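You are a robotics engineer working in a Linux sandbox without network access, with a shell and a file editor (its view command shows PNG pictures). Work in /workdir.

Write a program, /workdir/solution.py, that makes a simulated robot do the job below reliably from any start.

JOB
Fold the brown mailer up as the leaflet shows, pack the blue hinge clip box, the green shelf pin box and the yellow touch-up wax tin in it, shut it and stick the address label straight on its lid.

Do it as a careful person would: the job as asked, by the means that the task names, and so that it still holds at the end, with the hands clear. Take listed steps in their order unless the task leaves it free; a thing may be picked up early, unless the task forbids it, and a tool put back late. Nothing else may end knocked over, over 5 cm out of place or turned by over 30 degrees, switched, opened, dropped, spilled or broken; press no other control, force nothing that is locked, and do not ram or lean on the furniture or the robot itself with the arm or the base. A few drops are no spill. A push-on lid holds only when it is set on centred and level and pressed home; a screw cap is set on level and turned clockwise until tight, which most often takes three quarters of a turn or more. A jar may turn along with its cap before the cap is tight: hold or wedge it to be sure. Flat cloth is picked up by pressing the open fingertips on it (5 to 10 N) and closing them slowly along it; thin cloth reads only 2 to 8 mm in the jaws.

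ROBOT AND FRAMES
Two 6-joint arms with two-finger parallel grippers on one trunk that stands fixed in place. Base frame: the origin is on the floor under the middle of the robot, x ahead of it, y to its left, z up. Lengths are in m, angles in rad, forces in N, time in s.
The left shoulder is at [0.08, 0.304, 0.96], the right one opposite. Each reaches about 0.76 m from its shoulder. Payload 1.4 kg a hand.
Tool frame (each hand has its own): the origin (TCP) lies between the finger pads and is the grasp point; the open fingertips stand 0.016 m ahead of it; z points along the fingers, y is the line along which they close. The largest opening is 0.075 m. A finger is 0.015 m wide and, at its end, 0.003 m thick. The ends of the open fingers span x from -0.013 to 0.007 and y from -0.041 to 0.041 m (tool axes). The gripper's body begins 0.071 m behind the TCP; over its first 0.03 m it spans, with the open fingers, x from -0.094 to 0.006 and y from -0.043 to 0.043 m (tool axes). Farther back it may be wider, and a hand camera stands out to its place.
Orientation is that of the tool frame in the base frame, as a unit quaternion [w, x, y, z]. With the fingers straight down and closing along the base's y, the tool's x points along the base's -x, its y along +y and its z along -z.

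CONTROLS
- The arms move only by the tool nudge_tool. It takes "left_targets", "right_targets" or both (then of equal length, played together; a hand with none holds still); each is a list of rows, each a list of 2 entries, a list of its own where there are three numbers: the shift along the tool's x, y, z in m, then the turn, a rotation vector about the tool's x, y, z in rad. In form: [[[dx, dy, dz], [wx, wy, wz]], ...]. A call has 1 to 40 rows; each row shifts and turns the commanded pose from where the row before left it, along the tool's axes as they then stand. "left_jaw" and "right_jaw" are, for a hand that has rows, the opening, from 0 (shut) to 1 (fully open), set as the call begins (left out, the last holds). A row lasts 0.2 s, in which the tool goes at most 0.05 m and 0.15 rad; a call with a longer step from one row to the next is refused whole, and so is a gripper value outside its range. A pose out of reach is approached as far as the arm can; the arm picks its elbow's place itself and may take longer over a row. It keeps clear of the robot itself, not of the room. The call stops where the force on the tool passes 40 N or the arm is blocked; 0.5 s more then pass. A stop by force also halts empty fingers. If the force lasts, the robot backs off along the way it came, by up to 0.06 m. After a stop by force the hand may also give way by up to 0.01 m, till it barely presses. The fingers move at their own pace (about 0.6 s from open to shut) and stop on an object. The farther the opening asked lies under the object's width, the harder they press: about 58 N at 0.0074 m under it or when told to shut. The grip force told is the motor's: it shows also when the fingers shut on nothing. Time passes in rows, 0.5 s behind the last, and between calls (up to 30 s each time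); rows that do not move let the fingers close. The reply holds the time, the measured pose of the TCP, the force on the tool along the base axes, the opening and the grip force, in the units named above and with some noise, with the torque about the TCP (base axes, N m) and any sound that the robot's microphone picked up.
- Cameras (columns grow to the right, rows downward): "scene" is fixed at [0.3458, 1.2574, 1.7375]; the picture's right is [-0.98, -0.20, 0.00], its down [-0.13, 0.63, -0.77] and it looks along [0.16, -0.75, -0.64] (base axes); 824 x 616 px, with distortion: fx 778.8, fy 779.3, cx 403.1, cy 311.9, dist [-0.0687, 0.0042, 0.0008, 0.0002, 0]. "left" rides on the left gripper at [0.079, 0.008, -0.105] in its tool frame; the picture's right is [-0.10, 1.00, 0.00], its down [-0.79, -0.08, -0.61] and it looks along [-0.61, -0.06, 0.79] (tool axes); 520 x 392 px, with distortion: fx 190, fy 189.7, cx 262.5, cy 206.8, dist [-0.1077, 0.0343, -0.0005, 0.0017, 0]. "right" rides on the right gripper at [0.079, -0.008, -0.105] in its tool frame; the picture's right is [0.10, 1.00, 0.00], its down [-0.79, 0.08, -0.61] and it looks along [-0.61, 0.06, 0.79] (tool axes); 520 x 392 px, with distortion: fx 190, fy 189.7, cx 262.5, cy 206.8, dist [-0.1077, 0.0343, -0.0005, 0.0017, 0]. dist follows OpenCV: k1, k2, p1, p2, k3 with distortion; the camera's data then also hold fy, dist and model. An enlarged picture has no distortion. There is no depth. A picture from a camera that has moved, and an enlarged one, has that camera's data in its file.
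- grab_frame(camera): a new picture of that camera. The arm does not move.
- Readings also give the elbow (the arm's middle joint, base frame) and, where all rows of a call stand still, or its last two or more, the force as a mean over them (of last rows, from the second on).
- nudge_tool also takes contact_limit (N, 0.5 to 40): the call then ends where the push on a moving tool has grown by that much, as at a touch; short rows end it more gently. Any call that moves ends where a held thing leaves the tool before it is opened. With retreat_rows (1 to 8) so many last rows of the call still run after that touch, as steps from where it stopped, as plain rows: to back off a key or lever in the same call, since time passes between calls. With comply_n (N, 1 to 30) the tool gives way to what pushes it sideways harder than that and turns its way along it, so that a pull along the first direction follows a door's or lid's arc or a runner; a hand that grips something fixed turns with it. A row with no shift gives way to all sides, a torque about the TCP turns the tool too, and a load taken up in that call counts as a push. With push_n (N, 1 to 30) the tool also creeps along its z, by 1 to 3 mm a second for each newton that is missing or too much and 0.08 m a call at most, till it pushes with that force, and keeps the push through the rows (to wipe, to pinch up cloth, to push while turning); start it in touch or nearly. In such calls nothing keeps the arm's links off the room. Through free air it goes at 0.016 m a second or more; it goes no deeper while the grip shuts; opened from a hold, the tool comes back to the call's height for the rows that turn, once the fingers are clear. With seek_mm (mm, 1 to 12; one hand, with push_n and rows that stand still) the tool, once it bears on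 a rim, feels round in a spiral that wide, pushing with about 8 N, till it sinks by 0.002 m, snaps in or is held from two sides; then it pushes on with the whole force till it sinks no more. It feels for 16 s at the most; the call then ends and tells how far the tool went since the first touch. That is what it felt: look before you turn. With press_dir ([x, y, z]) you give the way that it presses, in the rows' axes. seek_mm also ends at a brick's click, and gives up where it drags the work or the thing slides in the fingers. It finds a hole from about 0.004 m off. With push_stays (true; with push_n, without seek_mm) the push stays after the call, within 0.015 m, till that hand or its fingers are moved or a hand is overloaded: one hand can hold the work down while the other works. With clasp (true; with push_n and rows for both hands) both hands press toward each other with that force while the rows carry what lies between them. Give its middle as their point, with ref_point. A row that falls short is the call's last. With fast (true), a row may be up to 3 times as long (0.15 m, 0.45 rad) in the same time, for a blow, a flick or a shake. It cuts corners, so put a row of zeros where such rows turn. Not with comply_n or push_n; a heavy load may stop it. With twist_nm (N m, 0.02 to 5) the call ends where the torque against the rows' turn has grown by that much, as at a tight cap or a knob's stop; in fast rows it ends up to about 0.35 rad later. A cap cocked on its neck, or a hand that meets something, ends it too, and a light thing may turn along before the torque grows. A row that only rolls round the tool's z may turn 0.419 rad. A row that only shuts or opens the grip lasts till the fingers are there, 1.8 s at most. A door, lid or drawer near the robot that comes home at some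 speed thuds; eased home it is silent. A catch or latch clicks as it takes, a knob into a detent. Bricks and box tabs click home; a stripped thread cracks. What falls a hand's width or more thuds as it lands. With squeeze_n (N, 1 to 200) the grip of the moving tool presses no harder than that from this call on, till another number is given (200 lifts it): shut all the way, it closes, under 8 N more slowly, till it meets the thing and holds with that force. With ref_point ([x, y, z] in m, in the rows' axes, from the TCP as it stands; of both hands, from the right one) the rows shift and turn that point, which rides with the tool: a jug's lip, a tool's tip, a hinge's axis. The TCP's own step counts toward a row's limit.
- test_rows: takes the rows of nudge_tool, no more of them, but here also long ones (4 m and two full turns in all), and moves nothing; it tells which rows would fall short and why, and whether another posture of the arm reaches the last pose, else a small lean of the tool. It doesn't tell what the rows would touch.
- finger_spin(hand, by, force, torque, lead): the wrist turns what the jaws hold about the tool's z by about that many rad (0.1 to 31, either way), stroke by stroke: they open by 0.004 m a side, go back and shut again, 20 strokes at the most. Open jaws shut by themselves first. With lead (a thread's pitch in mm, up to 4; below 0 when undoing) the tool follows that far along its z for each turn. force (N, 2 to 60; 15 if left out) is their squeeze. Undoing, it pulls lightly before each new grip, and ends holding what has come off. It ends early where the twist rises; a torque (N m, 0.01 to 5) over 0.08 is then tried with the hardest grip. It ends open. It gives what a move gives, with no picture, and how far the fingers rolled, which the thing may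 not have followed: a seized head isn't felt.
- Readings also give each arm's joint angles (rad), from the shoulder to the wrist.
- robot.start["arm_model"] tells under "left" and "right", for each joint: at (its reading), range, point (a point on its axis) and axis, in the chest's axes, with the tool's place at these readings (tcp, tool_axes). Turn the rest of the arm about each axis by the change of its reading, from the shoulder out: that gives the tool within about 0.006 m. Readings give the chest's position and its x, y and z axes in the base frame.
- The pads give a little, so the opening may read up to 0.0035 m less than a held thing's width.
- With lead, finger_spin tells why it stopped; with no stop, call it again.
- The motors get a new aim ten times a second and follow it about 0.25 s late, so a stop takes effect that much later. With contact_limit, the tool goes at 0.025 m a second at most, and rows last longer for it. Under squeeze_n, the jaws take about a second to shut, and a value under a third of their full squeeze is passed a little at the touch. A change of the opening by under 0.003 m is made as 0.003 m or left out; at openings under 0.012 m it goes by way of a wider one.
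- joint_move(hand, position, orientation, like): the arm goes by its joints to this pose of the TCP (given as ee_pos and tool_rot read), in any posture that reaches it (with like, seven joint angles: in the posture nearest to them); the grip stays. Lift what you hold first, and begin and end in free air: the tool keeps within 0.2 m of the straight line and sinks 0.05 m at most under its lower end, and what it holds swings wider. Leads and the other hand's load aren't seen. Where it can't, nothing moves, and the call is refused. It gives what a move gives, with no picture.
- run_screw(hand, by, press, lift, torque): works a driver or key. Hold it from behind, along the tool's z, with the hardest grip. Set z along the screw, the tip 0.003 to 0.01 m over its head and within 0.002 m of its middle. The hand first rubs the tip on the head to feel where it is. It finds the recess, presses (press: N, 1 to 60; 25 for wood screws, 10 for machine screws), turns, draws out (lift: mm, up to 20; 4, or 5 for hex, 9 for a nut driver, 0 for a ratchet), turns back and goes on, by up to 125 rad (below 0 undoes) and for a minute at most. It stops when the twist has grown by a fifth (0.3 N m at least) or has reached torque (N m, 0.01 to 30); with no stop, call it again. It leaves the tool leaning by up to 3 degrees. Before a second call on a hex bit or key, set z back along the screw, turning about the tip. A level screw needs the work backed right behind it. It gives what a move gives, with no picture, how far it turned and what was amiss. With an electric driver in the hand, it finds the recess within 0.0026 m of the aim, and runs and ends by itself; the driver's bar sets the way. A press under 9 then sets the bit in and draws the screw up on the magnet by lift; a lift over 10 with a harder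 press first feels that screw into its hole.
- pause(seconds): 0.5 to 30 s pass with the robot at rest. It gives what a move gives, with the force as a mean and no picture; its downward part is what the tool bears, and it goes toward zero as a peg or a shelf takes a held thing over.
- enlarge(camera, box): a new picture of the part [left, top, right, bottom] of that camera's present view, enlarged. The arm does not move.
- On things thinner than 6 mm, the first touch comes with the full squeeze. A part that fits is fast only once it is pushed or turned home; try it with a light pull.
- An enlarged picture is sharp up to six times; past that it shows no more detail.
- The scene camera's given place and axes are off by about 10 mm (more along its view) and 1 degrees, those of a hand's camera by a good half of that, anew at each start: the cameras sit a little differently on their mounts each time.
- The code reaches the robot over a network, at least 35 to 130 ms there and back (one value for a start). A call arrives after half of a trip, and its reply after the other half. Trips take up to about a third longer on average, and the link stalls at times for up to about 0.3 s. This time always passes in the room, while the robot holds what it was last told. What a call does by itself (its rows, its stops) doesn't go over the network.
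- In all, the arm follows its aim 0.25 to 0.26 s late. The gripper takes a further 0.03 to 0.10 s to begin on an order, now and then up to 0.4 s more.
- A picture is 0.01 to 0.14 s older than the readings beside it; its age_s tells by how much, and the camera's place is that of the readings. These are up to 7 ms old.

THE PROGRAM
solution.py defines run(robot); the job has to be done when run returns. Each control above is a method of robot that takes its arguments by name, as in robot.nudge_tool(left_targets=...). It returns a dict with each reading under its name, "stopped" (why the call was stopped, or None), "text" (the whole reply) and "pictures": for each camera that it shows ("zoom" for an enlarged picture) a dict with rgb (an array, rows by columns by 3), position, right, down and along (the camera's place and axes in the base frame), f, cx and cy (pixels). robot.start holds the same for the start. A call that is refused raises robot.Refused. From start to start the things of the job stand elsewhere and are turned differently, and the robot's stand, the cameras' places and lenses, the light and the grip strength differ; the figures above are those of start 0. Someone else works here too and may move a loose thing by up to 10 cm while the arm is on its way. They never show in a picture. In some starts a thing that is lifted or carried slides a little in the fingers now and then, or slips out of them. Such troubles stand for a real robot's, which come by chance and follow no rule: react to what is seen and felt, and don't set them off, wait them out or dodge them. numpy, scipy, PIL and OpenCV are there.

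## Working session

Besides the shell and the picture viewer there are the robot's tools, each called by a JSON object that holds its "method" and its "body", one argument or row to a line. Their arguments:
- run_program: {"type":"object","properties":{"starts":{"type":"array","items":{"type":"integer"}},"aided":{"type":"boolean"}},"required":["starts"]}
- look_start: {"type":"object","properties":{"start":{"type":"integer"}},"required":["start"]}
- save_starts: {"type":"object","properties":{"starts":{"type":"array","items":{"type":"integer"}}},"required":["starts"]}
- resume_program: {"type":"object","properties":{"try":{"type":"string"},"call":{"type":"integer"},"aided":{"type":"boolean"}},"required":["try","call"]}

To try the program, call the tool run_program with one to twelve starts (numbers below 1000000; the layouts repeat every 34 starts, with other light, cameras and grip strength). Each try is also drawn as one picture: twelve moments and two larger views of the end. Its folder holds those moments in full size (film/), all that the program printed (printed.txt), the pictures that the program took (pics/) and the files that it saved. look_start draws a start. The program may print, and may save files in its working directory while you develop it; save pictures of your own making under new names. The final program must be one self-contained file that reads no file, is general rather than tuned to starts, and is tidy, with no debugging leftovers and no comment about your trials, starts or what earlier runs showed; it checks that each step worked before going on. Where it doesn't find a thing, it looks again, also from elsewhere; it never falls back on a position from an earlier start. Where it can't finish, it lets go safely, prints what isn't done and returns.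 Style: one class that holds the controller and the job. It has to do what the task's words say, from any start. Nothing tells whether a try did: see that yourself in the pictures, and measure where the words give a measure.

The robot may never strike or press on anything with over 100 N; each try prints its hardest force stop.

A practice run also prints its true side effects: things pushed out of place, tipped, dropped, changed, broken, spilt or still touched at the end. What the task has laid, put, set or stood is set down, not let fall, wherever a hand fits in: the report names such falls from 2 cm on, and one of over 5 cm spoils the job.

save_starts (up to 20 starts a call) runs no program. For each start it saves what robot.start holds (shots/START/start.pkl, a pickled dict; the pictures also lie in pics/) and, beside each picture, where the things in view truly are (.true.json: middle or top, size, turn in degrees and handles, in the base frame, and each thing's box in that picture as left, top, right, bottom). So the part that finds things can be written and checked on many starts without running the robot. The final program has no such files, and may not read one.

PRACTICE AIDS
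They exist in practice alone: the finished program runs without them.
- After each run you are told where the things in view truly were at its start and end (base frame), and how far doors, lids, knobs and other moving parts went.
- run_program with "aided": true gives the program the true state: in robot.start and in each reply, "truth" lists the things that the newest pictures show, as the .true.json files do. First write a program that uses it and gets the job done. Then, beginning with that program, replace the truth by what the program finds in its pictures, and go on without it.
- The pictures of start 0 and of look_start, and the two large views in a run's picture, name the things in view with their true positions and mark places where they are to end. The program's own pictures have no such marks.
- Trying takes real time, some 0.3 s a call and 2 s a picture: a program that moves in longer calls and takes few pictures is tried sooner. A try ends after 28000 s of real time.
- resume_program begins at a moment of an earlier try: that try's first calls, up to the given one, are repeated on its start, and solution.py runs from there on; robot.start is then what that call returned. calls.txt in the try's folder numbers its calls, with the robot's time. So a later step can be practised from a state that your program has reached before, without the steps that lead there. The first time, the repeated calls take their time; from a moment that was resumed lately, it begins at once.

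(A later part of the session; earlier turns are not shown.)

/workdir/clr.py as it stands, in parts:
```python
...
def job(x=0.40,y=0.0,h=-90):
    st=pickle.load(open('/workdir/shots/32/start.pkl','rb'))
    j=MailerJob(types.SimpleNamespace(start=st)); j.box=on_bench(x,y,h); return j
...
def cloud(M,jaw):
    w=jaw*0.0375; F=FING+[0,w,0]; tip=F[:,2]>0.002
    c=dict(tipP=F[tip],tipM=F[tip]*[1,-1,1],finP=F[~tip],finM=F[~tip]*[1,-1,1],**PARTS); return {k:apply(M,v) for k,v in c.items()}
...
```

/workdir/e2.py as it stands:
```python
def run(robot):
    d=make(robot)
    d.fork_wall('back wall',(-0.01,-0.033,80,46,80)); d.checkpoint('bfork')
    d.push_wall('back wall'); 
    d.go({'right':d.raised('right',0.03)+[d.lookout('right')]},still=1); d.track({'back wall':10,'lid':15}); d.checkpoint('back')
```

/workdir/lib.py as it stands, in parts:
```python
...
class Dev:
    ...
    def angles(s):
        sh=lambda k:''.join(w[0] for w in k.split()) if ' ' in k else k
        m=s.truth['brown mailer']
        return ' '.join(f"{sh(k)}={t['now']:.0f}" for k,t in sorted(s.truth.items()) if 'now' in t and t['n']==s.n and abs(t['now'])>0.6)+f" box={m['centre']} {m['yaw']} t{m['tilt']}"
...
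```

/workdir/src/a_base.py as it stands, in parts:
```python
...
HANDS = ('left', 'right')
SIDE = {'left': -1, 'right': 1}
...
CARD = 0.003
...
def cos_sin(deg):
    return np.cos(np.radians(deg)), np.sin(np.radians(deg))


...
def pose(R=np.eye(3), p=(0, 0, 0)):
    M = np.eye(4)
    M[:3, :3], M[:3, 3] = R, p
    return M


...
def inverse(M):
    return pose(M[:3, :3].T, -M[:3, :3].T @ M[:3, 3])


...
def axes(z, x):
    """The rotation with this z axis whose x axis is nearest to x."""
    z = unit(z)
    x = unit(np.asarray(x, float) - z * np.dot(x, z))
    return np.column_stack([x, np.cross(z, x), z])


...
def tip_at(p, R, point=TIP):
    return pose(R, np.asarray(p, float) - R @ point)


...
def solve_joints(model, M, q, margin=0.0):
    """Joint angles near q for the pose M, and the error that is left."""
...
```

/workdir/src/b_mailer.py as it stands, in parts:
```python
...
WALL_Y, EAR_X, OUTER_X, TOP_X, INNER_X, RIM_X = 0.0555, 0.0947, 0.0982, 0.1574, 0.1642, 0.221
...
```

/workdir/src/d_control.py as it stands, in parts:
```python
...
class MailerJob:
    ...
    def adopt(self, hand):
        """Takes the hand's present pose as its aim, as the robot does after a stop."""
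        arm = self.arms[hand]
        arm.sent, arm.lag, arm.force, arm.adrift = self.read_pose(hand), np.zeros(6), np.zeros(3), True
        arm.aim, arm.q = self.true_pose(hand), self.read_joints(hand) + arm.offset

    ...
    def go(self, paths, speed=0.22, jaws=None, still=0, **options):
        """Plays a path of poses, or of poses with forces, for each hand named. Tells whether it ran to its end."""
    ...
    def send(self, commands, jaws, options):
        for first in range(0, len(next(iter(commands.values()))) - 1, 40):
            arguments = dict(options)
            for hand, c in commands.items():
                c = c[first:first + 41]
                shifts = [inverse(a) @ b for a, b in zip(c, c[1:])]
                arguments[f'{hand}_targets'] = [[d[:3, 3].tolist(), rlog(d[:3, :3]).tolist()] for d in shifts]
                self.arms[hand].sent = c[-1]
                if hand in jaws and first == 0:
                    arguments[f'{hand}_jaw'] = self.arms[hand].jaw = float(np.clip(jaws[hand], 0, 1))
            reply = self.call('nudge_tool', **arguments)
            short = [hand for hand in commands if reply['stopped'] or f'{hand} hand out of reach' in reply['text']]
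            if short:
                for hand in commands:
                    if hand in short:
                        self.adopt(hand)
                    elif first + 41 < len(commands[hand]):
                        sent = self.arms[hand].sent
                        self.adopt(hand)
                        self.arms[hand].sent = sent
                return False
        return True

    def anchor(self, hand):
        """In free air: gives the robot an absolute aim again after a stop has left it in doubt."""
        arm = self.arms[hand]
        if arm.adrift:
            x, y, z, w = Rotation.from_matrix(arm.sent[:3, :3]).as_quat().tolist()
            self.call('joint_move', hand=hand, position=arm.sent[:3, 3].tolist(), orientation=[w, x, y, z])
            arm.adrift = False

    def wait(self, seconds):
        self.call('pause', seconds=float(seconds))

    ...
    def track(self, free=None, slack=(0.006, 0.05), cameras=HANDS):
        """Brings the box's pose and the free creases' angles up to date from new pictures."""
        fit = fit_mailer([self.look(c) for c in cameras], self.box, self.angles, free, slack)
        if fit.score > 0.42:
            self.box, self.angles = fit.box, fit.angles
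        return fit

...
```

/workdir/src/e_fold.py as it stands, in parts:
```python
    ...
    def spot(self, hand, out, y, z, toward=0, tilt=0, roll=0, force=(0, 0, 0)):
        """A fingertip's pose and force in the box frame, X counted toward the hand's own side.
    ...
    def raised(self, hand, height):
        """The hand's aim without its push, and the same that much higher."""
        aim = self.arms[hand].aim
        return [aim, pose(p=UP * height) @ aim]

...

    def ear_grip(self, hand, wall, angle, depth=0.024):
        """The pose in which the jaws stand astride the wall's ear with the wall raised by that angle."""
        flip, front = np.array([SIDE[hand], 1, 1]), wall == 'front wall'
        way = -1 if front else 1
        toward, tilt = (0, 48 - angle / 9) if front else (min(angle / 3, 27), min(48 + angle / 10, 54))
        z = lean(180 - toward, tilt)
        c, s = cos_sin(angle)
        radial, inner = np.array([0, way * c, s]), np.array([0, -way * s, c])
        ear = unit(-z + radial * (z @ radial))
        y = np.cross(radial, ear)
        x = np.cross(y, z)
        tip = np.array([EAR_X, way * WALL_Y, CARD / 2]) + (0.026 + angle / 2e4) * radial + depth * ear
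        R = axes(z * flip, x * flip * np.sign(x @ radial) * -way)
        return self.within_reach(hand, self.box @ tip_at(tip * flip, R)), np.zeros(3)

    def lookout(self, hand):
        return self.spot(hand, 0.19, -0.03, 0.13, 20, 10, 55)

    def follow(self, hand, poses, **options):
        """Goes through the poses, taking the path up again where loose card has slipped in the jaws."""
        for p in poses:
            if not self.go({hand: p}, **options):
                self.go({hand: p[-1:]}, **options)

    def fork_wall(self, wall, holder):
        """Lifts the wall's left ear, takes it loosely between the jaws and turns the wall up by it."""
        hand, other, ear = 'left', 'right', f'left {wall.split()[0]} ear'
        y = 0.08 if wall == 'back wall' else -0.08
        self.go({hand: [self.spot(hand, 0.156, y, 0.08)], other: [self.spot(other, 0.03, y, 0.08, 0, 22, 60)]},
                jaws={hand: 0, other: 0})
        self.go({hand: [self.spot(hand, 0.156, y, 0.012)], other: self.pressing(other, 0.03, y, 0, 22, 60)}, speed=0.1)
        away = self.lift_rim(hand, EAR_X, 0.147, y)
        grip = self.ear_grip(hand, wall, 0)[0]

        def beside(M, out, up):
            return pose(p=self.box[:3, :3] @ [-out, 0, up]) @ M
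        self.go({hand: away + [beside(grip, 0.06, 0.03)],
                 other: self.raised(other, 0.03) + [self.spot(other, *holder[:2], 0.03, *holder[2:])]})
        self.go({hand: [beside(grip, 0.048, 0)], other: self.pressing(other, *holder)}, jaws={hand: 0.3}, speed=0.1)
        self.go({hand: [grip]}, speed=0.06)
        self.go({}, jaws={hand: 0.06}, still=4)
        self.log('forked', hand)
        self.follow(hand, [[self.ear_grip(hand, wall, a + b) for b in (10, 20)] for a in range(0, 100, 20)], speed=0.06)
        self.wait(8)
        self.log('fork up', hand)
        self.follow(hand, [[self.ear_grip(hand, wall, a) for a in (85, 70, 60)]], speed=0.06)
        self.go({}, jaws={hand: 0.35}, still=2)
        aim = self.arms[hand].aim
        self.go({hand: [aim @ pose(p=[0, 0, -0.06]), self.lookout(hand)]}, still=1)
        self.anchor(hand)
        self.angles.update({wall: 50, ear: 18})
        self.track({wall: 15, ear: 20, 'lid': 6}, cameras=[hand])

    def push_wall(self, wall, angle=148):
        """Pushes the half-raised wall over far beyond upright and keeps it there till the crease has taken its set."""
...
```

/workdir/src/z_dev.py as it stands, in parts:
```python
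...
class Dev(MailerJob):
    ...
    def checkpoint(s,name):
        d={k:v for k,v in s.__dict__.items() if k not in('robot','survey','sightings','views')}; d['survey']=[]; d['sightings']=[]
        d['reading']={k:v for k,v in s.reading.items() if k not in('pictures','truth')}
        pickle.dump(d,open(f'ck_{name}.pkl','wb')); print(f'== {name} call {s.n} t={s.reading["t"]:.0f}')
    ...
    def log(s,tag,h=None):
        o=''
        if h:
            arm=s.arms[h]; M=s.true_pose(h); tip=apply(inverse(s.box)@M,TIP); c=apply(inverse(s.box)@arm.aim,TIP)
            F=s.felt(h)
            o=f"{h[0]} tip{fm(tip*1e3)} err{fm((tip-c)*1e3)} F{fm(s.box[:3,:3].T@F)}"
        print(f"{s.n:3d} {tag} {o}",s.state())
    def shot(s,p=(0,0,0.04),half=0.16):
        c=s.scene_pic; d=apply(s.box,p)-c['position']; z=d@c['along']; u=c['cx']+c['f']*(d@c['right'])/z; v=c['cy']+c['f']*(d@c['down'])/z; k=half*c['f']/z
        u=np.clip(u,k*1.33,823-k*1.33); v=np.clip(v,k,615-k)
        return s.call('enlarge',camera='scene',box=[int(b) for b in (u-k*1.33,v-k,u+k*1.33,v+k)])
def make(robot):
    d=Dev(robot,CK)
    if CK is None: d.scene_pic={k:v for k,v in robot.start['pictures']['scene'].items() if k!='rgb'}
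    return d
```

```bash
cd /workdir && python3 - <<'EOF'
s=open('src/e_fold.py').read()
a=s.index("        self.go({}, jaws={hand: 0.06}, still=4)\n"); b=s.index("        self.anchor(hand)\n        self.angles.update({wall: 50")
s=s[:a]+'''        self.log('holder', other)
        self.go({hand: [grip] * 4 + [self.ear_grip(hand, wall, a) for a in range(5, 101, 5)]}, jaws={hand: 0.06})
        self.log('fork up', hand); self.log('holder', other)
        self.wait(8)
        self.log('fork up', hand)
        self.go({hand: [self.ear_grip(hand, wall, a) for a in (85, 70, 60)]}, jaws={hand: 0.35}, still=1)
        self.log('let go', hand)
        self.go({hand: [self.arms[hand].aim @ pose(p=[0, 0, -0.06]), self.lookout(hand)]}, still=1)
'''+s[b:]
open('src/e_fold.py','w').write(s)
s=open('src/d_control.py').read()
a=s.index("            short = [hand for hand in commands"); b=s.index("    def anchor(self")
s=s[:a]+'''            short = [hand for hand in HANDS if reply['stopped'] or f'{hand} hand out of reach' in reply['text']]
            if short:
                holding = {hand: [(arm.aim, arm.force)] for hand, arm in self.arms.items()
                           if hand in short and hand not in commands and arm.force.any()}
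                for hand in HANDS:
                    if hand in short:
                        self.adopt(hand)
                    elif hand in commands and first + 41 < len(commands[hand]):
                        sent = self.arms[hand].sent
                        self.adopt(hand)
                        self.arms[hand].sent = sent
                if holding:
                    self.go(holding)
                return False
        return True

'''+s[b:]
open('src/d_control.py','w').write(s)
EOF
./mk e2.py 30 slid
```

```text
resume 030_start32 call 33
```

{"method": "resume_program", "body": {
  "try": "030_start32",
  "call": 33,
  "aided": true
}}

```text
start 32: the program ran to its end; ended at 119 s after 31 calls; force stops 0; side effects: none; picture: runs/034_start32/film.png
truly, at the start (base frame, m): brown mailer middle [0.418, -0.009, 0.741], turned -96.0 degrees; blue hinge clip box middle [0.505, 0.387, 0.749], turned 174.0 degrees; brown mailer inside top [0.422, -0.01, 0.743], turned -96.0 degrees; green shelf pin box middle [0.487, 0.286, 0.748], turned 15.0 degrees; yellow touch-up wax tin middle [0.572, 0.26, 0.748], turned -102.0 degrees; address label middle [0.525, -0.321, 0.815], turned -111.0 degrees; brown mailer left front ear middle [0.347, 0.118, 0.741], turned to -0.0 degrees (shut 90.0, open 0.0); brown mailer left inner wall middle [0.438, 0.183, 0.741], turned to 0.0 degrees (shut 90.0, open 0.0); brown mailer left wall top middle [0.434, 0.151, 0.741], turned to 0.0 degrees (shut 90.0, open 0.0); brown mailer right inner wall middle [0.399, -0.202, 0.741], turned to 0.0 degrees (shut 90.0, open 0.0); brown mailer left outer wall middle [0.431, 0.118, 0.741], turned to -0.0 degrees (shut 90.0, open 0.0); label feeder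 middle [0.565, -0.336, 0.777], turned -111.0 degrees; brown mailer right wall top middle [0.403, -0.17, 0.741], turned to 0.0 degrees (shut 90.0, open 0.0); brown mailer right front ear middle [0.323, -0.12, 0.741], turned to -0.0 degrees (shut 90.0, open 0.0); brown mailer front wall middle [0.334, -0.001, 0.741], turned to 0.0 degrees (shut 90.0, open 0.0); brown mailer left back ear middle [0.513, 0.101, 0.741], turned to 0.0 degrees (shut 90.0, open 0.0)
truly, at the end (base frame, m): brown mailer middle [0.395, -0.062, 0.742], turned -96.0 degrees; blue hinge clip box middle [0.505, 0.387, 0.749], turned 174.0 degrees; brown mailer inside top [0.399, -0.063, 0.744], turned -96.0 degrees; green shelf pin box middle [0.48, 0.288, 0.748], turned 13.0 degrees; yellow touch-up wax tin middle [0.561, 0.183, 0.748], turned -102.0 degrees; address label middle [0.525, -0.321, 0.815], turned -111.0 degrees; brown mailer right outer wall middle [0.382, -0.19, 0.742], turned to 0.3 degrees (shut 90.0, open 0.0); brown mailer right wall top middle [0.379, -0.222, 0.742], turned to -0.2 degrees (shut 90.0, open 0.0); brown mailer right inner wall middle [0.376, -0.255, 0.742], turned to -0.4 degrees (shut 90.0, open 0.0); brown mailer right front ear middle [0.3, -0.173, 0.744], turned to -0.0 degrees (shut 90.0, open 0.0); brown mailer left inner wall middle [0.413, 0.13, 0.743], turned to 0.1 degrees (shut 90.0, open 0.0); brown mailer right back ear middle [0.466, -0.189, 0.747], turned to -0.2 degrees (shut 90.0, open 0.0); brown mailer left wall top middle [0.41, 0.098, 0.743], turned to 0.4 degrees (shut 90.0, open 0.0); brown mailer left outer wall middle [0.407, 0.065, 0.742], turned to 0.5 degrees (shut 90.0, open 0.0); brown mailer front wall middle [0.31, -0.054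, 0.744], turned to 0.9 degrees (shut 90.0, open 0.0); brown mailer left front ear middle [0.323, 0.065, 0.744], turned to 0.4 degrees (shut 90.0, open 0.0)
truly, parts that move: brown mailer left front ear turns from 90 (shut) to 0 (open) degrees: -0 at the start, -0 to 0.4 on the way, 0.4 at the end; brown mailer left inner wall turns from 90 (shut) to 0 (open) degrees: 0 at the start, 0 to 0.1 on the way, 0.1 at the end; brown mailer left wall top turns from 90 (shut) to 0 (open) degrees: 0 at the start, 0 to 0.5 on the way, 0.4 at the end; brown mailer right inner wall turns from 90 (shut) to 0 (open) degrees: 0 at the start, -0.4 to 0 on the way, -0.4 at the end; brown mailer left outer wall turns from 90 (shut) to 0 (open) degrees: -0 at the start, -0 to 0.5 on the way, 0.5 at the end; brown mailer right wall top turns from 90 (shut) to 0 (open) degrees: 0 at the start, -0.2 to 0.4 on the way, -0.2 at the end; brown mailer right front ear turns from 90 (shut) to 0 (open) degrees: -0 at the start, -0 to 0.1 on the way, -0 at the end; brown mailer front wall turns from 90 (shut) to 0 (open) degrees: 0 at the start, 0 to 1 on the way, 0.9 at the end
 37 rim l tip[-146 79 -1] err[3 -1 1] F[4 0 -3]  dbox[-3 1 1]
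 38 lifted l tip[-95 79 45] err[29 -1 4] F[-0 0 1] lbe=16 dbox[-3 1 1]
 41 holder r tip[-8 -36 7] err[2 -3 1] F[-0 1 -24] lbe=22 dbox[-3 2 1]
   !! 42 stopped in row 16 (left hand): the held thing left the tool; the commanded pose is now the measured one
 43 fork up l tip[-114 58 30] err[0 -0 -0] F[-0 0 0] bw=44 lbe=39 dbox[-2 2 -0] tilt1
 43 holder r tip[-6 -35 6] err[4 -2 0] F[0 1 -24] bw=44 lbe=39 dbox[-2 2 -0] tilt1
 44 fork up l tip[-114 58 29] err[-0 -0 -1] F[-0 -0 0] bw=44 lbe=40 dbox[-2 3 -0]
 45 let go l tip[-118 56 29] err[-4 -2 -5] F[0 -0 2] bw=18 lbe=41 dbox[-2 3 -0]
 48 track 0.55 n215 bw:18 lbe:18 lid:-1 | bw=18 lbe=20 dbox[-3 1 0]
== bfork call 48 t=87
 50 behind l tip[-98 115 13] err[-16 11 16] F[5 -0 -3] bw=18 lbe=23 dbox[-2 1 -1]
 51 push 90 l tip[-74 35 41] err[4 -27 -6] F[0 -0 0] bw=18 lbe=105 dbox[-2 -0 -1]
 52 push 120 l tip[-78 6 30] err[-5 -33 -14] F[1 -0 -1] bw=18 lbe=86 dbox[-2 -0 -1]
 53 push 148 l tip[-78 -2 22] err[-8 -23 -10] F[2 -0 -4] bw=18 lbe=79 dbox[-2 -0 -1]
 56 settled l tip[-69 21 30] err[1 0 -1] F[-1 2 3] bw=5 lbe=87 dbox[-2 -0 -1]
 58 dwelt l tip[-69 22 31] err[1 1 -0] F[-1 2 3] bw=5 lbe=88 dbox[-2 -0 -1]
 61 track 0.54 n180 bw:83 lbe:-33 lid:-3 | bw=11 lbe=44 dbox[-3 0 1]
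 64 track 0.34 n465 bw:60 lid:-14 |  dbox[61 -5 -3] tilt1
== back call 64 t=119
```

```bash
cd /workdir && python3 - <<'EOF'
s=open('src/e_fold.py').read()
a=s.index("        self.go({hand: [grip] * 4"); b=s.index("        self.wait(8)\n        self.log('fork up'")
s=s[:a]+'''        self.go({}, jaws={hand: 0}, still=6, squeeze_n=20)
        for a in range(0, 90, 30):
            self.follow(hand, [[self.ear_grip(hand, wall, a + b) for b in range(5, 31, 5)]])
            self.log('fork up', hand); print(self.reading['left_gripper_width'], self.reading['left_grasp_force'])
'''+s[b:]
s=s.replace("""        self.go({hand: [self.ear_grip(hand, wall, a) for a in (85, 70, 60)]}, jaws={hand: 0.35}, still=1)
""","""        self.follow(hand, [[self.ear_grip(hand, wall, a) for a in (80, 70, 60, 55)]])
        self.go({}, jaws={hand: 0.35}, still=2, squeeze_n=200)
""")
open('src/e_fold.py','w').write(s)
EOF
./mk e2.py 30 slid
```

```text
resume 030_start32 call 33
```

{"method": "resume_program", "body": {
  "try": "030_start32",
  "call": 33,
  "aided": true
}}

```text
start 32: the program ran to its end; ended at 126 s after 36 calls; force stops 0; side effects: none; picture: runs/035_start32/film.png
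truly, at the start (base frame, m): brown mailer middle [0.418, -0.009, 0.741], turned -96.0 degrees; blue hinge clip box middle [0.505, 0.387, 0.749], turned 174.0 degrees; brown mailer inside top [0.422, -0.01, 0.743], turned -96.0 degrees; green shelf pin box middle [0.487, 0.286, 0.748], turned 15.0 degrees; yellow touch-up wax tin middle [0.572, 0.26, 0.748], turned -102.0 degrees; address label middle [0.525, -0.321, 0.815], turned -111.0 degrees; brown mailer left front ear middle [0.347, 0.118, 0.741], turned to -0.0 degrees (shut 90.0, open 0.0); brown mailer left inner wall middle [0.438, 0.183, 0.741], turned to 0.0 degrees (shut 90.0, open 0.0); brown mailer left wall top middle [0.434, 0.151, 0.741], turned to 0.0 degrees (shut 90.0, open 0.0); brown mailer right inner wall middle [0.399, -0.202, 0.741], turned to 0.0 degrees (shut 90.0, open 0.0); brown mailer left outer wall middle [0.431, 0.118, 0.741], turned to -0.0 degrees (shut 90.0, open 0.0); label feeder middle [0.565, -0.336, 0.777], turned -111.0 degrees; brown mailer right wall top middle [0.403, -0.17, 0.741], turned to 0.0 degrees (shut 90.0, open 0.0); brown mailer right front ear middle [0.323, -0.12, 0.741], turned to -0.0 degrees (shut 90.0, open 0.0); brown mailer front wall middle [0.334, -0.001, 0.741], turned to 0.0 degrees (shut 90.0, open 0.0); brown mailer left back ear middle [0.513, 0.101, 0.741], turned to 0.0 degrees (shut 90.0, open 0.0)
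truly, at the end (base frame, m): brown mailer middle [0.394, 0.01, 0.741], turned -85.0 degrees; blue hinge clip box middle [0.505, 0.387, 0.749], turned 174.0 degrees; brown mailer inside top [0.398, 0.01, 0.743], turned -85.0 degrees; green shelf pin box middle [0.482, 0.286, 0.748], turned 14.0 degrees; yellow touch-up wax tin middle [0.55, 0.169, 0.748], turned -102.0 degrees; address label middle [0.525, -0.321, 0.815], turned -111.0 degrees; brown mailer left inner wall middle [0.377, 0.202, 0.742], turned to -0.0 degrees (shut 90.0, open 0.0); brown mailer right inner wall middle [0.411, -0.183, 0.742], turned to 0.0 degrees (shut 90.0, open 0.0); brown mailer left wall top middle [0.38, 0.17, 0.742], turned to 0.4 degrees (shut 90.0, open 0.0); brown mailer right wall top middle [0.408, -0.15, 0.742], turned to 0.4 degrees (shut 90.0, open 0.0); brown mailer left back ear middle [0.451, 0.134, 0.768], turned to 15.5 degrees (shut 90.0, open 0.0); brown mailer left outer wall middle [0.383, 0.137, 0.742], turned to 0.0 degrees (shut 90.0, open 0.0); brown mailer right outer wall middle [0.405, -0.118, 0.742], turned to 0.3 degrees (shut 90.0, open 0.0); brown mailer left lid wing middle [0.509, 0.129, 0.832], turned to 1.4 degrees (shut 90.0, open 0.0); brown mailer right front ear middle [0.321, -0.116, 0.742], turned to 0.0 degrees (shut 90.0, open 0.0); brown mailer right back ear middle [0.477, -0.103, 0.764], turned to 0.0 degrees (shut 90.0, open 0.0)
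truly, parts that move: brown mailer left front ear turns from 90 (shut) to 0 (open) degrees: -0 at the start, -0 to -0 on the way, 0 at the end; brown mailer left inner wall turns from 90 (shut) to 0 (open) degrees: 0 at the start, 0 to 0 on the way, -0 at the end; brown mailer left wall top turns from 90 (shut) to 0 (open) degrees: 0 at the start, 0 to 0.5 on the way, 0.4 at the end; brown mailer right inner wall turns from 90 (shut) to 0 (open) degrees: 0 at the start, 0 to 0 on the way, 0 at the end; brown mailer left outer wall turns from 90 (shut) to 0 (open) degrees: -0 at the start, -0 to 0.4 on the way, 0 at the end; brown mailer right wall top turns from 90 (shut) to 0 (open) degrees: 0 at the start, 0 to 0.4 on the way, 0.4 at the end; brown mailer right front ear turns from 90 (shut) to 0 (open) degrees: -0 at the start, -0 to -0 on the way, 0 at the end; brown mailer front wall turns from 90 (shut) to 0 (open) degrees: 0 at the start, 0 to 2.6 on the way, 1.2 at the end
 37 rim l tip[-145 79 -0] err[4 -1 0] F[4 0 -2]  dbox[-3 1 1]
 38 lifted l tip[-96 78 44] err[28 -2 3] F[-0 0 2] lbe=16 dbox[-3 1 1]
 41 holder r tip[-10 -36 7] err[-0 -3 1] F[0 1 -23] lbe=23 dbox[-3 2 1]
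 43 fork up l tip[-111 71 25] err[2 -1 -3] F[-1 -1 -1] bw=22 lbe=40 dbox[-3 2 1]
0.0029 25.2
 44 fork up l tip[-115 54 28] err[-0 -4 -5] F[0 0 -1] bw=53 lbe=37 dbox[-3 2 1]
0.0028 24.3
 45 fork up l tip[-120 41 25] err[-4 -3 -7] F[2 1 -2] bw=83 fw=2 lbe=29 dbox[-3 1 1] tilt2
0.0027 23.9
 46 fork up l tip[-121 41 25] err[-4 -4 -7] F[2 1 -2] bw=83 fw=3 lbe=29 dbox[-3 1 1] tilt3
 48 let go l tip[-117 51 26] err[-3 -9 -7] F[0 0 2] bw=47 lbe=28 dbox[-3 1 1]
 50 track 0.49 n208 bw:8 lbe:28 lid:-6 | bw=42 lbe=19 dbox[-4 -1 0]
== bfork call 50 t=90
 52 behind l tip[-85 118 14] err[-3 15 26] F[2 -1 -3] bw=42 lbe=19 dbox[-4 -1 0]
 53 push 90 l tip[-78 60 47] err[0 -3 1] F[0 -5 -1] bw=97 lbe=20 dbox[-4 -1 0]
 54 push 120 l tip[-79 61 41] err[-6 22 -3] F[1 -8 -2] bw=97 lbe=20 dbox[-4 -1 0]
 55 push 148 l tip[-81 55 19] err[-11 34 -12] F[1 -7 -2] bw=97 lbe=19 dbox[-7 -6 2]
 58 settled l tip[-70 46 35] err[-0 25 4] F[1 -11 -0] bw=98 lbe=19 dbox[-10 -11 5]
 63 dwelt l tip[-69 45 36] err[1 24 5] F[0 -11 -1] bw=99 lbe=16 dbox[-10 -11 5]
 66 track 0.58 n216 bw:58 lbe:10 lid:-8 | bw=52 lbe=16 dbox[-5 -2 -0]
 69 track 0.61 n474 bw:53 lid:-1 | lbe=16 dbox[-5 1 1]
== back call 69 t=125
```

```bash
cd /workdir
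cat > t7.py <<'EOF'
exec(open('/workdir/clr.py').read().split("if __name__")[0])
def grip(j,hand,wall,th,e,beta,d,r,motor=1):
    flip=np.array([SIDE[hand],1,1]); way=-1 if wall=='front wall' else 1
    c,s=cos_sin(th); radial=np.array([0,way*c,s]); inner=np.array([0,-way*s,c]); ce,se=cos_sin(e); ear=np.array([ce,0,0])+se*inner
    cb,sb=cos_sin(beta); z=-cb*ear-sb*radial; x=-(cb*radial-sb*ear)*motor
    tip=np.array([EAR_X,way*WALL_Y,CARD/2])+r*radial+d*ear
    return j.box@tip_at(tip*flip,axes(z*flip,x*flip))
for X0,Y0,ph in ((0.40,-0.05,0),(0.40,0.05,0),(0.40,0.13,0),(0.40,0.13,10),(0.37,0.13,0)):
    j=job(X0,Y0,-90+ph); print(X0,Y0,ph); m=j.arms['left'].model
    for th in (90,120,150):
        o=[]
        for e,b in ((2,35),(2,45),(-5,35),(-5,45),(-5,55),(-15,45)):
            M=grip(j,'left','back wall',th,e,b,0.03,0.032); q,err=solve_joints(m,M,np.radians([0,40,120,0,35,-90]))
            c=cloud(inverse(j.box)@M,0.04); low=min(c[k][:,2].min() for k in('palm','cam','finP','finM'))
            o.append(f'({e},{b}) {np.degrees(q[3]):.0f} {np.degrees(q[5]):.0f}{"!" if err>1e-3 else ""} z{low*1e3:.0f}')
        print('  ',th,' | '.join(o))
EOF
python3 t7.py
```

```text
0.4 -0.05 0
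   90 (2,35) 10 -63 z17 | (2,45) 18 -63 z38 | (-5,35) 25 -75 z17 | (-5,45) 29 -73 z38 | (-5,55) 34 -71 z41 | (-15,45) 46 -87 z38
   120 (2,35) -42 -65 z2 | (2,45) -34 -64 z25 | (-5,35) -27 -75 z13 | (-5,45) -23 -73 z32 | (-5,55) -18 -70 z34 | (-15,45) -7 -85 z36
   150 (2,35) -88 -74! z-13 | (2,45) -88 -73! z-0 | (-5,35) -83 -83 z5 | (-5,45) -83 -80 z9 | (-5,55) -79 -77 z14 | (-15,45) -65 -90 z24
0.4 0.05 0
   90 (2,35) 31 -86 z17 | (2,45) 32 -82 z38 | (-5,35) 46 -98 z17 | (-5,45) 42 -92 z38 | (-5,55) 41 -86 z41 | (-15,45) 58 -105 z38
   120 (2,35) -23 -86 z2 | (2,45) -24 -81 z25 | (-5,35) -6 -98 z13 | (-5,45) -12 -91 z32 | (-5,55) -14 -85 z34 | (-15,45) 4 -104 z36
   150 (2,35) -88 -86! z-13 | (2,45) -88 -83! z-0 | (-5,35) -72 -98 z5 | (-5,45) -82 -92 z9 | (-5,55) -87 -88 z14 | (-15,45) -62 -104 z24
0.4 0.13 0
   90 (2,35) 52 -106 z17 | (2,45) 46 -98 z38 | (-5,35) 65 -116 z17 | (-5,45) 56 -107 z38 | (-5,55) 50 -100 z41 | (-15,45) 69 -118! z38
   120 (2,35) 6 -112 z2 | (2,45) -6 -101 z25 | (-5,35) 20 -118! z13 | (-5,45) 6 -110 z32 | (-5,55) -3 -101 z34 | (-15,45) 20 -118! z36
   150 (2,35) -59 -110 z-13 | (2,45) -79 -98 z-0 | (-5,35) -37 -118! z5 | (-5,45) -63 -109 z9 | (-5,55) -78 -100 z14 | (-15,45) -43 -118! z24
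0.4 0.13 10
   90 (2,35) 33 -93 z17 | (2,45) 31 -86 z38 | (-5,35) 47 -104 z17 | (-5,45) 41 -96 z38 | (-5,55) 38 -90 z41 | (-15,45) 55 -109 z38
   120 (2,35) -20 -94 z2 | (2,45) -25 -86 z25 | (-5,35) -3 -106 z13 | (-5,45) -12 -96 z32 | (-5,55) -16 -89 z34 | (-15,45) 4 -109 z36
   150 (2,35) -88 -92! z-13 | (2,45) -88 -87! z-0 | (-5,35) -73 -106 z5 | (-5,45) -88 -96! z9 | (-5,55) -88 -90! z14 | (-15,45) -66 -109 z24
0.37 0.13 0
   90 (2,35) 49 -108 z17 | (2,45) 42 -99 z38 | (-5,35) 61 -118 z17 | (-5,45) 52 -108 z38 | (-5,55) 46 -100 z41 | (-15,45) 64 -118! z38
   120 (2,35) 5 -115 z2 | (2,45) -8 -102 z25 | (-5,35) 19 -118! z13 | (-5,45) 4 -112 z32 | (-5,55) -6 -102 z34 | (-15,45) 18 -118! z36
   150 (2,35) -59 -115 z-13 | (2,45) -86 -100 z-0 | (-5,35) -37 -118! z5 | (-5,45) -68 -112 z9 | (-5,55) -87 -101 z14 | (-15,45) -46 -118! z24
```

```bash
cd /workdir && ls runs/035_start32/*.png; python3 -c "
import cv2,numpy as np,glob
a=cv2.imread(sorted(glob.glob('runs/035_start32/p0*_scene.png'))[0]); b=cv2.imread('runs/035_start32/p066_left.png'); c=cv2.imread('runs/035_start32/p069_right.png')
a=cv2.resize(a,(520,392)); cv2.imwrite('v/a.png',np.hstack([a,b[::-1,::-1],c[::-1,::-1]]))"
```

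```text
runs/035_start32/film.png
runs/035_start32/p050_left.png
runs/035_start32/p059_scene.png
runs/035_start32/p066_left.png
runs/035_start32/p068_left.png
runs/035_start32/p069_right.png
```

View /workdir/v/a.png

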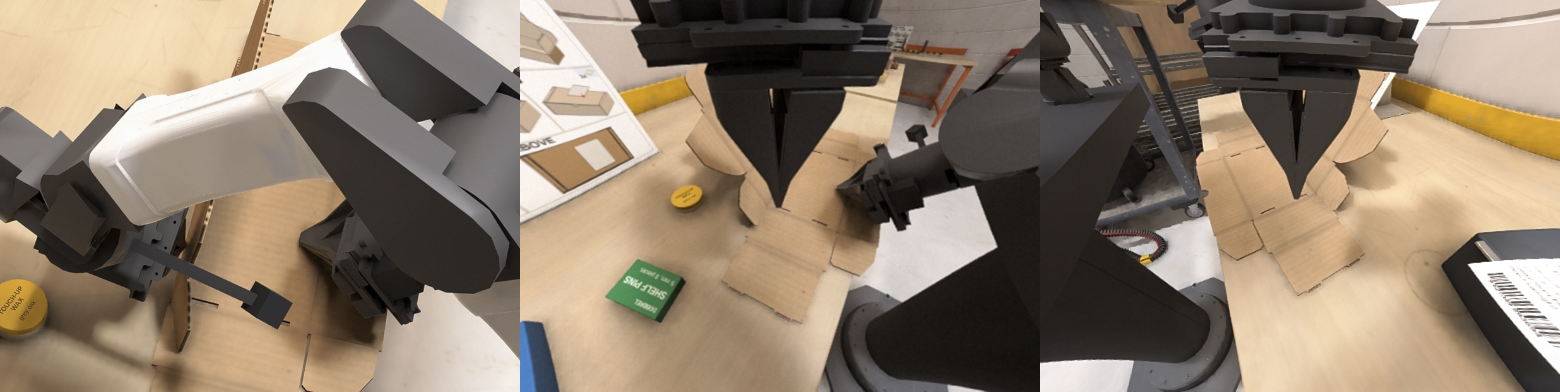

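```bash
cd /workdir && python3 - <<'EOF'
s=open('src/e_fold.py').read()
a=s.index("    def ear_grip("); b=s.index("    def lookout(")
s=s[:a]+'''    def ear_grip(self, hand, wall, angle, ear, slant):
        """The pose in which the jaws pinch the wall's ear at these fold angles, slanting toward the wall's crease."""
        flip, way = np.array([SIDE[hand], 1, 1]), -1 if wall == 'front wall' else 1
        (c, s), (ce, se), (cs, ss) = cos_sin(angle), cos_sin(ear), cos_sin(slant)
        radial = np.array([0, way * c, s])
        outward = np.array([ce, -way * s * se, c * se])
        R = axes(-(cs * outward + ss * radial) * flip, way * (ss * outward - cs * radial) * flip)
        p = np.array([EAR_X, way * WALL_Y, CARD / 2]) + 0.031 * radial + 0.035 * outward
        return self.box @ tip_at(p * flip, R, np.array([-0.002, 0, 0.006]))

'''+s[b:]
s=s.replace("self.spot(hand, 0.19, -0.03, 0.13, 20, 10, 55)","self.spot(hand, 0.11, -0.03, 0.16, 20, 22, 30)")
s=s.replace("def fork_wall(self, wall, holder):","def fork_wall(self, wall, holder, stages):").replace("grip = self.ear_grip(hand, wall, 0)[0]","grip = self.ear_grip(hand, wall, *stages[0])")
a=s.index("        for a in range(0, 90, 30):"); b=s.index("        self.go({}, jaws={hand: 0.35}, still=2, squeeze_n=200)")
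s=s[:a]+'''        for a, b in zip(stages, stages[1:]):
            self.follow(hand, [[self.ear_grip(hand, wall, *u) for u in np.linspace(a, b, 5)[1:]]])
            self.log(f'pinch {b}', hand)
        self.wait(9)
        self.log('dwelt', hand); self.shot()
        self.follow(hand, [[self.ear_grip(hand, wall, *u) for u in np.linspace(stages[-1], (58, 3, stages[-1][2]), 4)[1:]]])
'''+s[b:]
s=s.replace("self.angles.update({wall: 50, ear: 18})\n        self.track({wall: 15, ear: 20, 'lid': 6}, cameras=[hand])","self.angles.update({wall: 52, ear: 3})\n        self.track({wall: 6, ear: 8}, cameras=[hand])")
s=s.replace("self.arms[hand].aim @ pose(p=[0, 0, -0.06]), self.lookout(hand)]","self.arms[hand].aim @ pose(p=[0, 0, -0.045]), self.spot(hand, 0.17, 0, 0.14, 10, 25, 10), self.lookout(hand)]")
open('src/e_fold.py','w').write(s)
EOF
cat > e2.py <<'EOF'
def run(robot):
    d=make(robot)
    d.fork_wall('back wall',(-0.01,-0.03,80,46,80),((0,42,0),(45,36,10),(72,18,28),(92,0,32),(98,-12,32))); d.checkpoint('bfork')
    d.push_wall('back wall'); 
    d.go({'right':d.raised('right',0.03)+[d.lookout('right')]},still=1); d.track({'back wall':10,'lid':15}); d.checkpoint('back')
EOF
./mk e2.py 30 slid
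```

```text
resume 030_start32 call 33
```

{"method": "resume_program", "body": {
  "try": "030_start32",
  "call": 33,
  "aided": true
}}

```text
start 32: the program ran to its end; ended at 127 s after 38 calls; force stops 0; side effects: none; picture: runs/036_start32/film.png
truly, at the start (base frame, m): brown mailer middle [0.418, -0.009, 0.741], turned -96.0 degrees; blue hinge clip box middle [0.505, 0.387, 0.749], turned 174.0 degrees; brown mailer inside top [0.422, -0.01, 0.743], turned -96.0 degrees; green shelf pin box middle [0.487, 0.286, 0.748], turned 15.0 degrees; yellow touch-up wax tin middle [0.572, 0.26, 0.748], turned -102.0 degrees; address label middle [0.525, -0.321, 0.815], turned -111.0 degrees; brown mailer left front ear middle [0.347, 0.118, 0.741], turned to -0.0 degrees (shut 90.0, open 0.0); brown mailer left inner wall middle [0.438, 0.183, 0.741], turned to 0.0 degrees (shut 90.0, open 0.0); brown mailer left wall top middle [0.434, 0.151, 0.741], turned to 0.0 degrees (shut 90.0, open 0.0); brown mailer right inner wall middle [0.399, -0.202, 0.741], turned to 0.0 degrees (shut 90.0, open 0.0); brown mailer left outer wall middle [0.431, 0.118, 0.741], turned to -0.0 degrees (shut 90.0, open 0.0); label feeder middle [0.565, -0.336, 0.777], turned -111.0 degrees; brown mailer right wall top middle [0.403, -0.17, 0.741], turned to 0.0 degrees (shut 90.0, open 0.0); brown mailer right front ear middle [0.323, -0.12, 0.741], turned to -0.0 degrees (shut 90.0, open 0.0); brown mailer front wall middle [0.334, -0.001, 0.741], turned to 0.0 degrees (shut 90.0, open 0.0); brown mailer left back ear middle [0.513, 0.101, 0.741], turned to 0.0 degrees (shut 90.0, open 0.0)
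truly, at the end (base frame, m): brown mailer middle [0.372, -0.107, 0.795], turned -111.0 degrees; blue hinge clip box middle [0.505, 0.387, 0.749], turned 174.0 degrees; brown mailer inside top [0.374, -0.108, 0.792], turned -111.0 degrees; green shelf pin box middle [0.478, 0.284, 0.748], turned -2.0 degrees; yellow touch-up wax tin middle [0.577, 0.258, 0.748], turned -98.0 degrees; address label middle [0.525, -0.321, 0.815], turned -111.0 degrees; brown mailer front wall middle [0.348, -0.098, 0.876], turned to 1.2 degrees (shut 90.0, open 0.0); brown mailer left front ear middle [0.392, 0.014, 0.874], turned to 0.0 degrees (shut 90.0, open 0.0); brown mailer right front ear middle [0.306, -0.209, 0.876], turned to 0.0 degrees (shut 90.0, open 0.0); brown mailer left inner wall middle [0.443, 0.072, 0.795], turned to 0.1 degrees (shut 90.0, open 0.0); brown mailer left wall top middle [0.431, 0.043, 0.795], turned to 0.3 degrees (shut 90.0, open 0.0); brown mailer left outer wall middle [0.418, 0.012, 0.795], turned to 0.8 degrees (shut 90.0, open 0.0); brown mailer right outer wall middle [0.325, -0.226, 0.796], turned to -0.1 degrees (shut 90.0, open 0.0); brown mailer back wall middle [0.415, -0.124, 0.742], turned to 72.2 degrees (shut 90.0, open 0.0); brown mailer right wall top middle [0.313, -0.257, 0.796], turned to 0.4 degrees (shut 90.0, open 0.0); brown mailer right back ear middle [0.37, -0.235, 0.742], turned to -1.5 degrees (shut 90.0, open 0.0)
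truly, parts that move: brown mailer left front ear turns from 90 (shut) to 0 (open) degrees: -0 at the start, -0 to -0 on the way, 0 at the end; brown mailer left inner wall turns from 90 (shut) to 0 (open) degrees: 0 at the start, 0 to 0.1 on the way, 0.1 at the end; brown mailer left wall top turns from 90 (shut) to 0 (open) degrees: 0 at the start, 0 to 0.5 on the way, 0.3 at the end; brown mailer right inner wall turns from 90 (shut) to 0 (open) degrees: 0 at the start, 0 to 0 on the way, -0 at the end; brown mailer left outer wall turns from 90 (shut) to 0 (open) degrees: -0 at the start, -0 to 0.8 on the way, 0.8 at the end; brown mailer right wall top turns from 90 (shut) to 0 (open) degrees: 0 at the start, 0 to 0.4 on the way, 0.4 at the end; brown mailer right front ear turns from 90 (shut) to 0 (open) degrees: -0 at the start, -0 to -0 on the way, 0 at the end; brown mailer front wall turns from 90 (shut) to 0 (open) degrees: 0 at the start, 0 to 2.4 on the way, 1.2 at the end
 37 rim l tip[-146 79 -0] err[3 -1 1] F[4 0 -3]  dbox[-3 1 1]
 38 lifted l tip[-96 80 44] err[28 0 4] F[0 0 1] lbe=16 dbox[-3 1 1]
 41 holder r tip[-8 -33 7] err[2 -3 1] F[-0 1 -23] lbe=22 dbox[-3 2 1]
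 43 pinch (45, 36, 10) l tip[-114 66 30] err[1 1 -2] F[-0 -0 -0] bw=40 lbe=37 dbox[-3 2 1]
 44 pinch (72, 18, 28) l tip[-121 54 25] err[-1 -2 -3] F[1 0 -1] bw=70 lbe=19 dbox[-3 2 1]
 45 pinch (92, 0, 32) l tip[-124 54 22] err[-2 -1 -4] F[0 -0 0] bw=91 dbox[-3 2 1]
 46 pinch (98, -12, 32) l tip[-124 58 23] err[-2 0 -4] F[0 -1 0] bw=98 lbe=-11 llw=-3 dbox[-3 2 1]
 47 dwelt l tip[-123 58 23] err[-2 1 -4] F[0 -0 0] bw=98 lbe=-11 llw=-3 dbox[-3 2 1]
 50 let go l tip[-123 70 28] err[-1 3 5] F[0 1 1] bw=55 lbe=2 dbox[-2 3 -0]
   IK 51 left [0.005 0.024] [0.02 1.32 0.73 1.54 0.56 -1.46]
 52 track 0.58 n308 bw:51 lbe:2 | bw=52 lbe=2 dbox[-4 -0 1]
== bfork call 52 t=93
   IK 53 left [0.010 0.073] [-0.05 1.50 0.26 1.54 0.45 -0.41]
 54 behind l tip[-82 100 25] err[0 1 1] F[0 -0 -0] bw=52 lbe=2 dbox[-4 -0 1]
 55 push 90 l tip[-80 65 46] err[-2 2 -0] F[0 -4 0] bw=90 lbe=3 dbox[-4 -0 1]
 56 push 120 l tip[-76 31 38] err[-2 -9 -6] F[0 -4 -2] bw=134 dbox[-4 -0 1]
 57 push 148 l tip[-72 31 34] err[-2 10 2] F[1 -4 -6] bw=137 lbe=-5 dbox[-4 -0 1]
 60 settled l tip[-68 27 34] err[2 6 3] F[1 -7 -6] bw=142 lbe=-17 dbox[-4 -0 1]
 65 dwelt l tip[-68 22 34] err[2 1 3] F[-1 -8 -7] bw=144 lbe=-21 lid=-5 dbox[-4 -0 1]
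 68 track 0.66 n309 bw:84 lbe:-3 lid:-0 | bw=84 lbe=-2 dbox[-4 -1 0]
 71 track 0.25 n718 bw:105 lid:-33 | bw=72 dbox[107 -30 -20] tilt72
== back call 71 t=127
```

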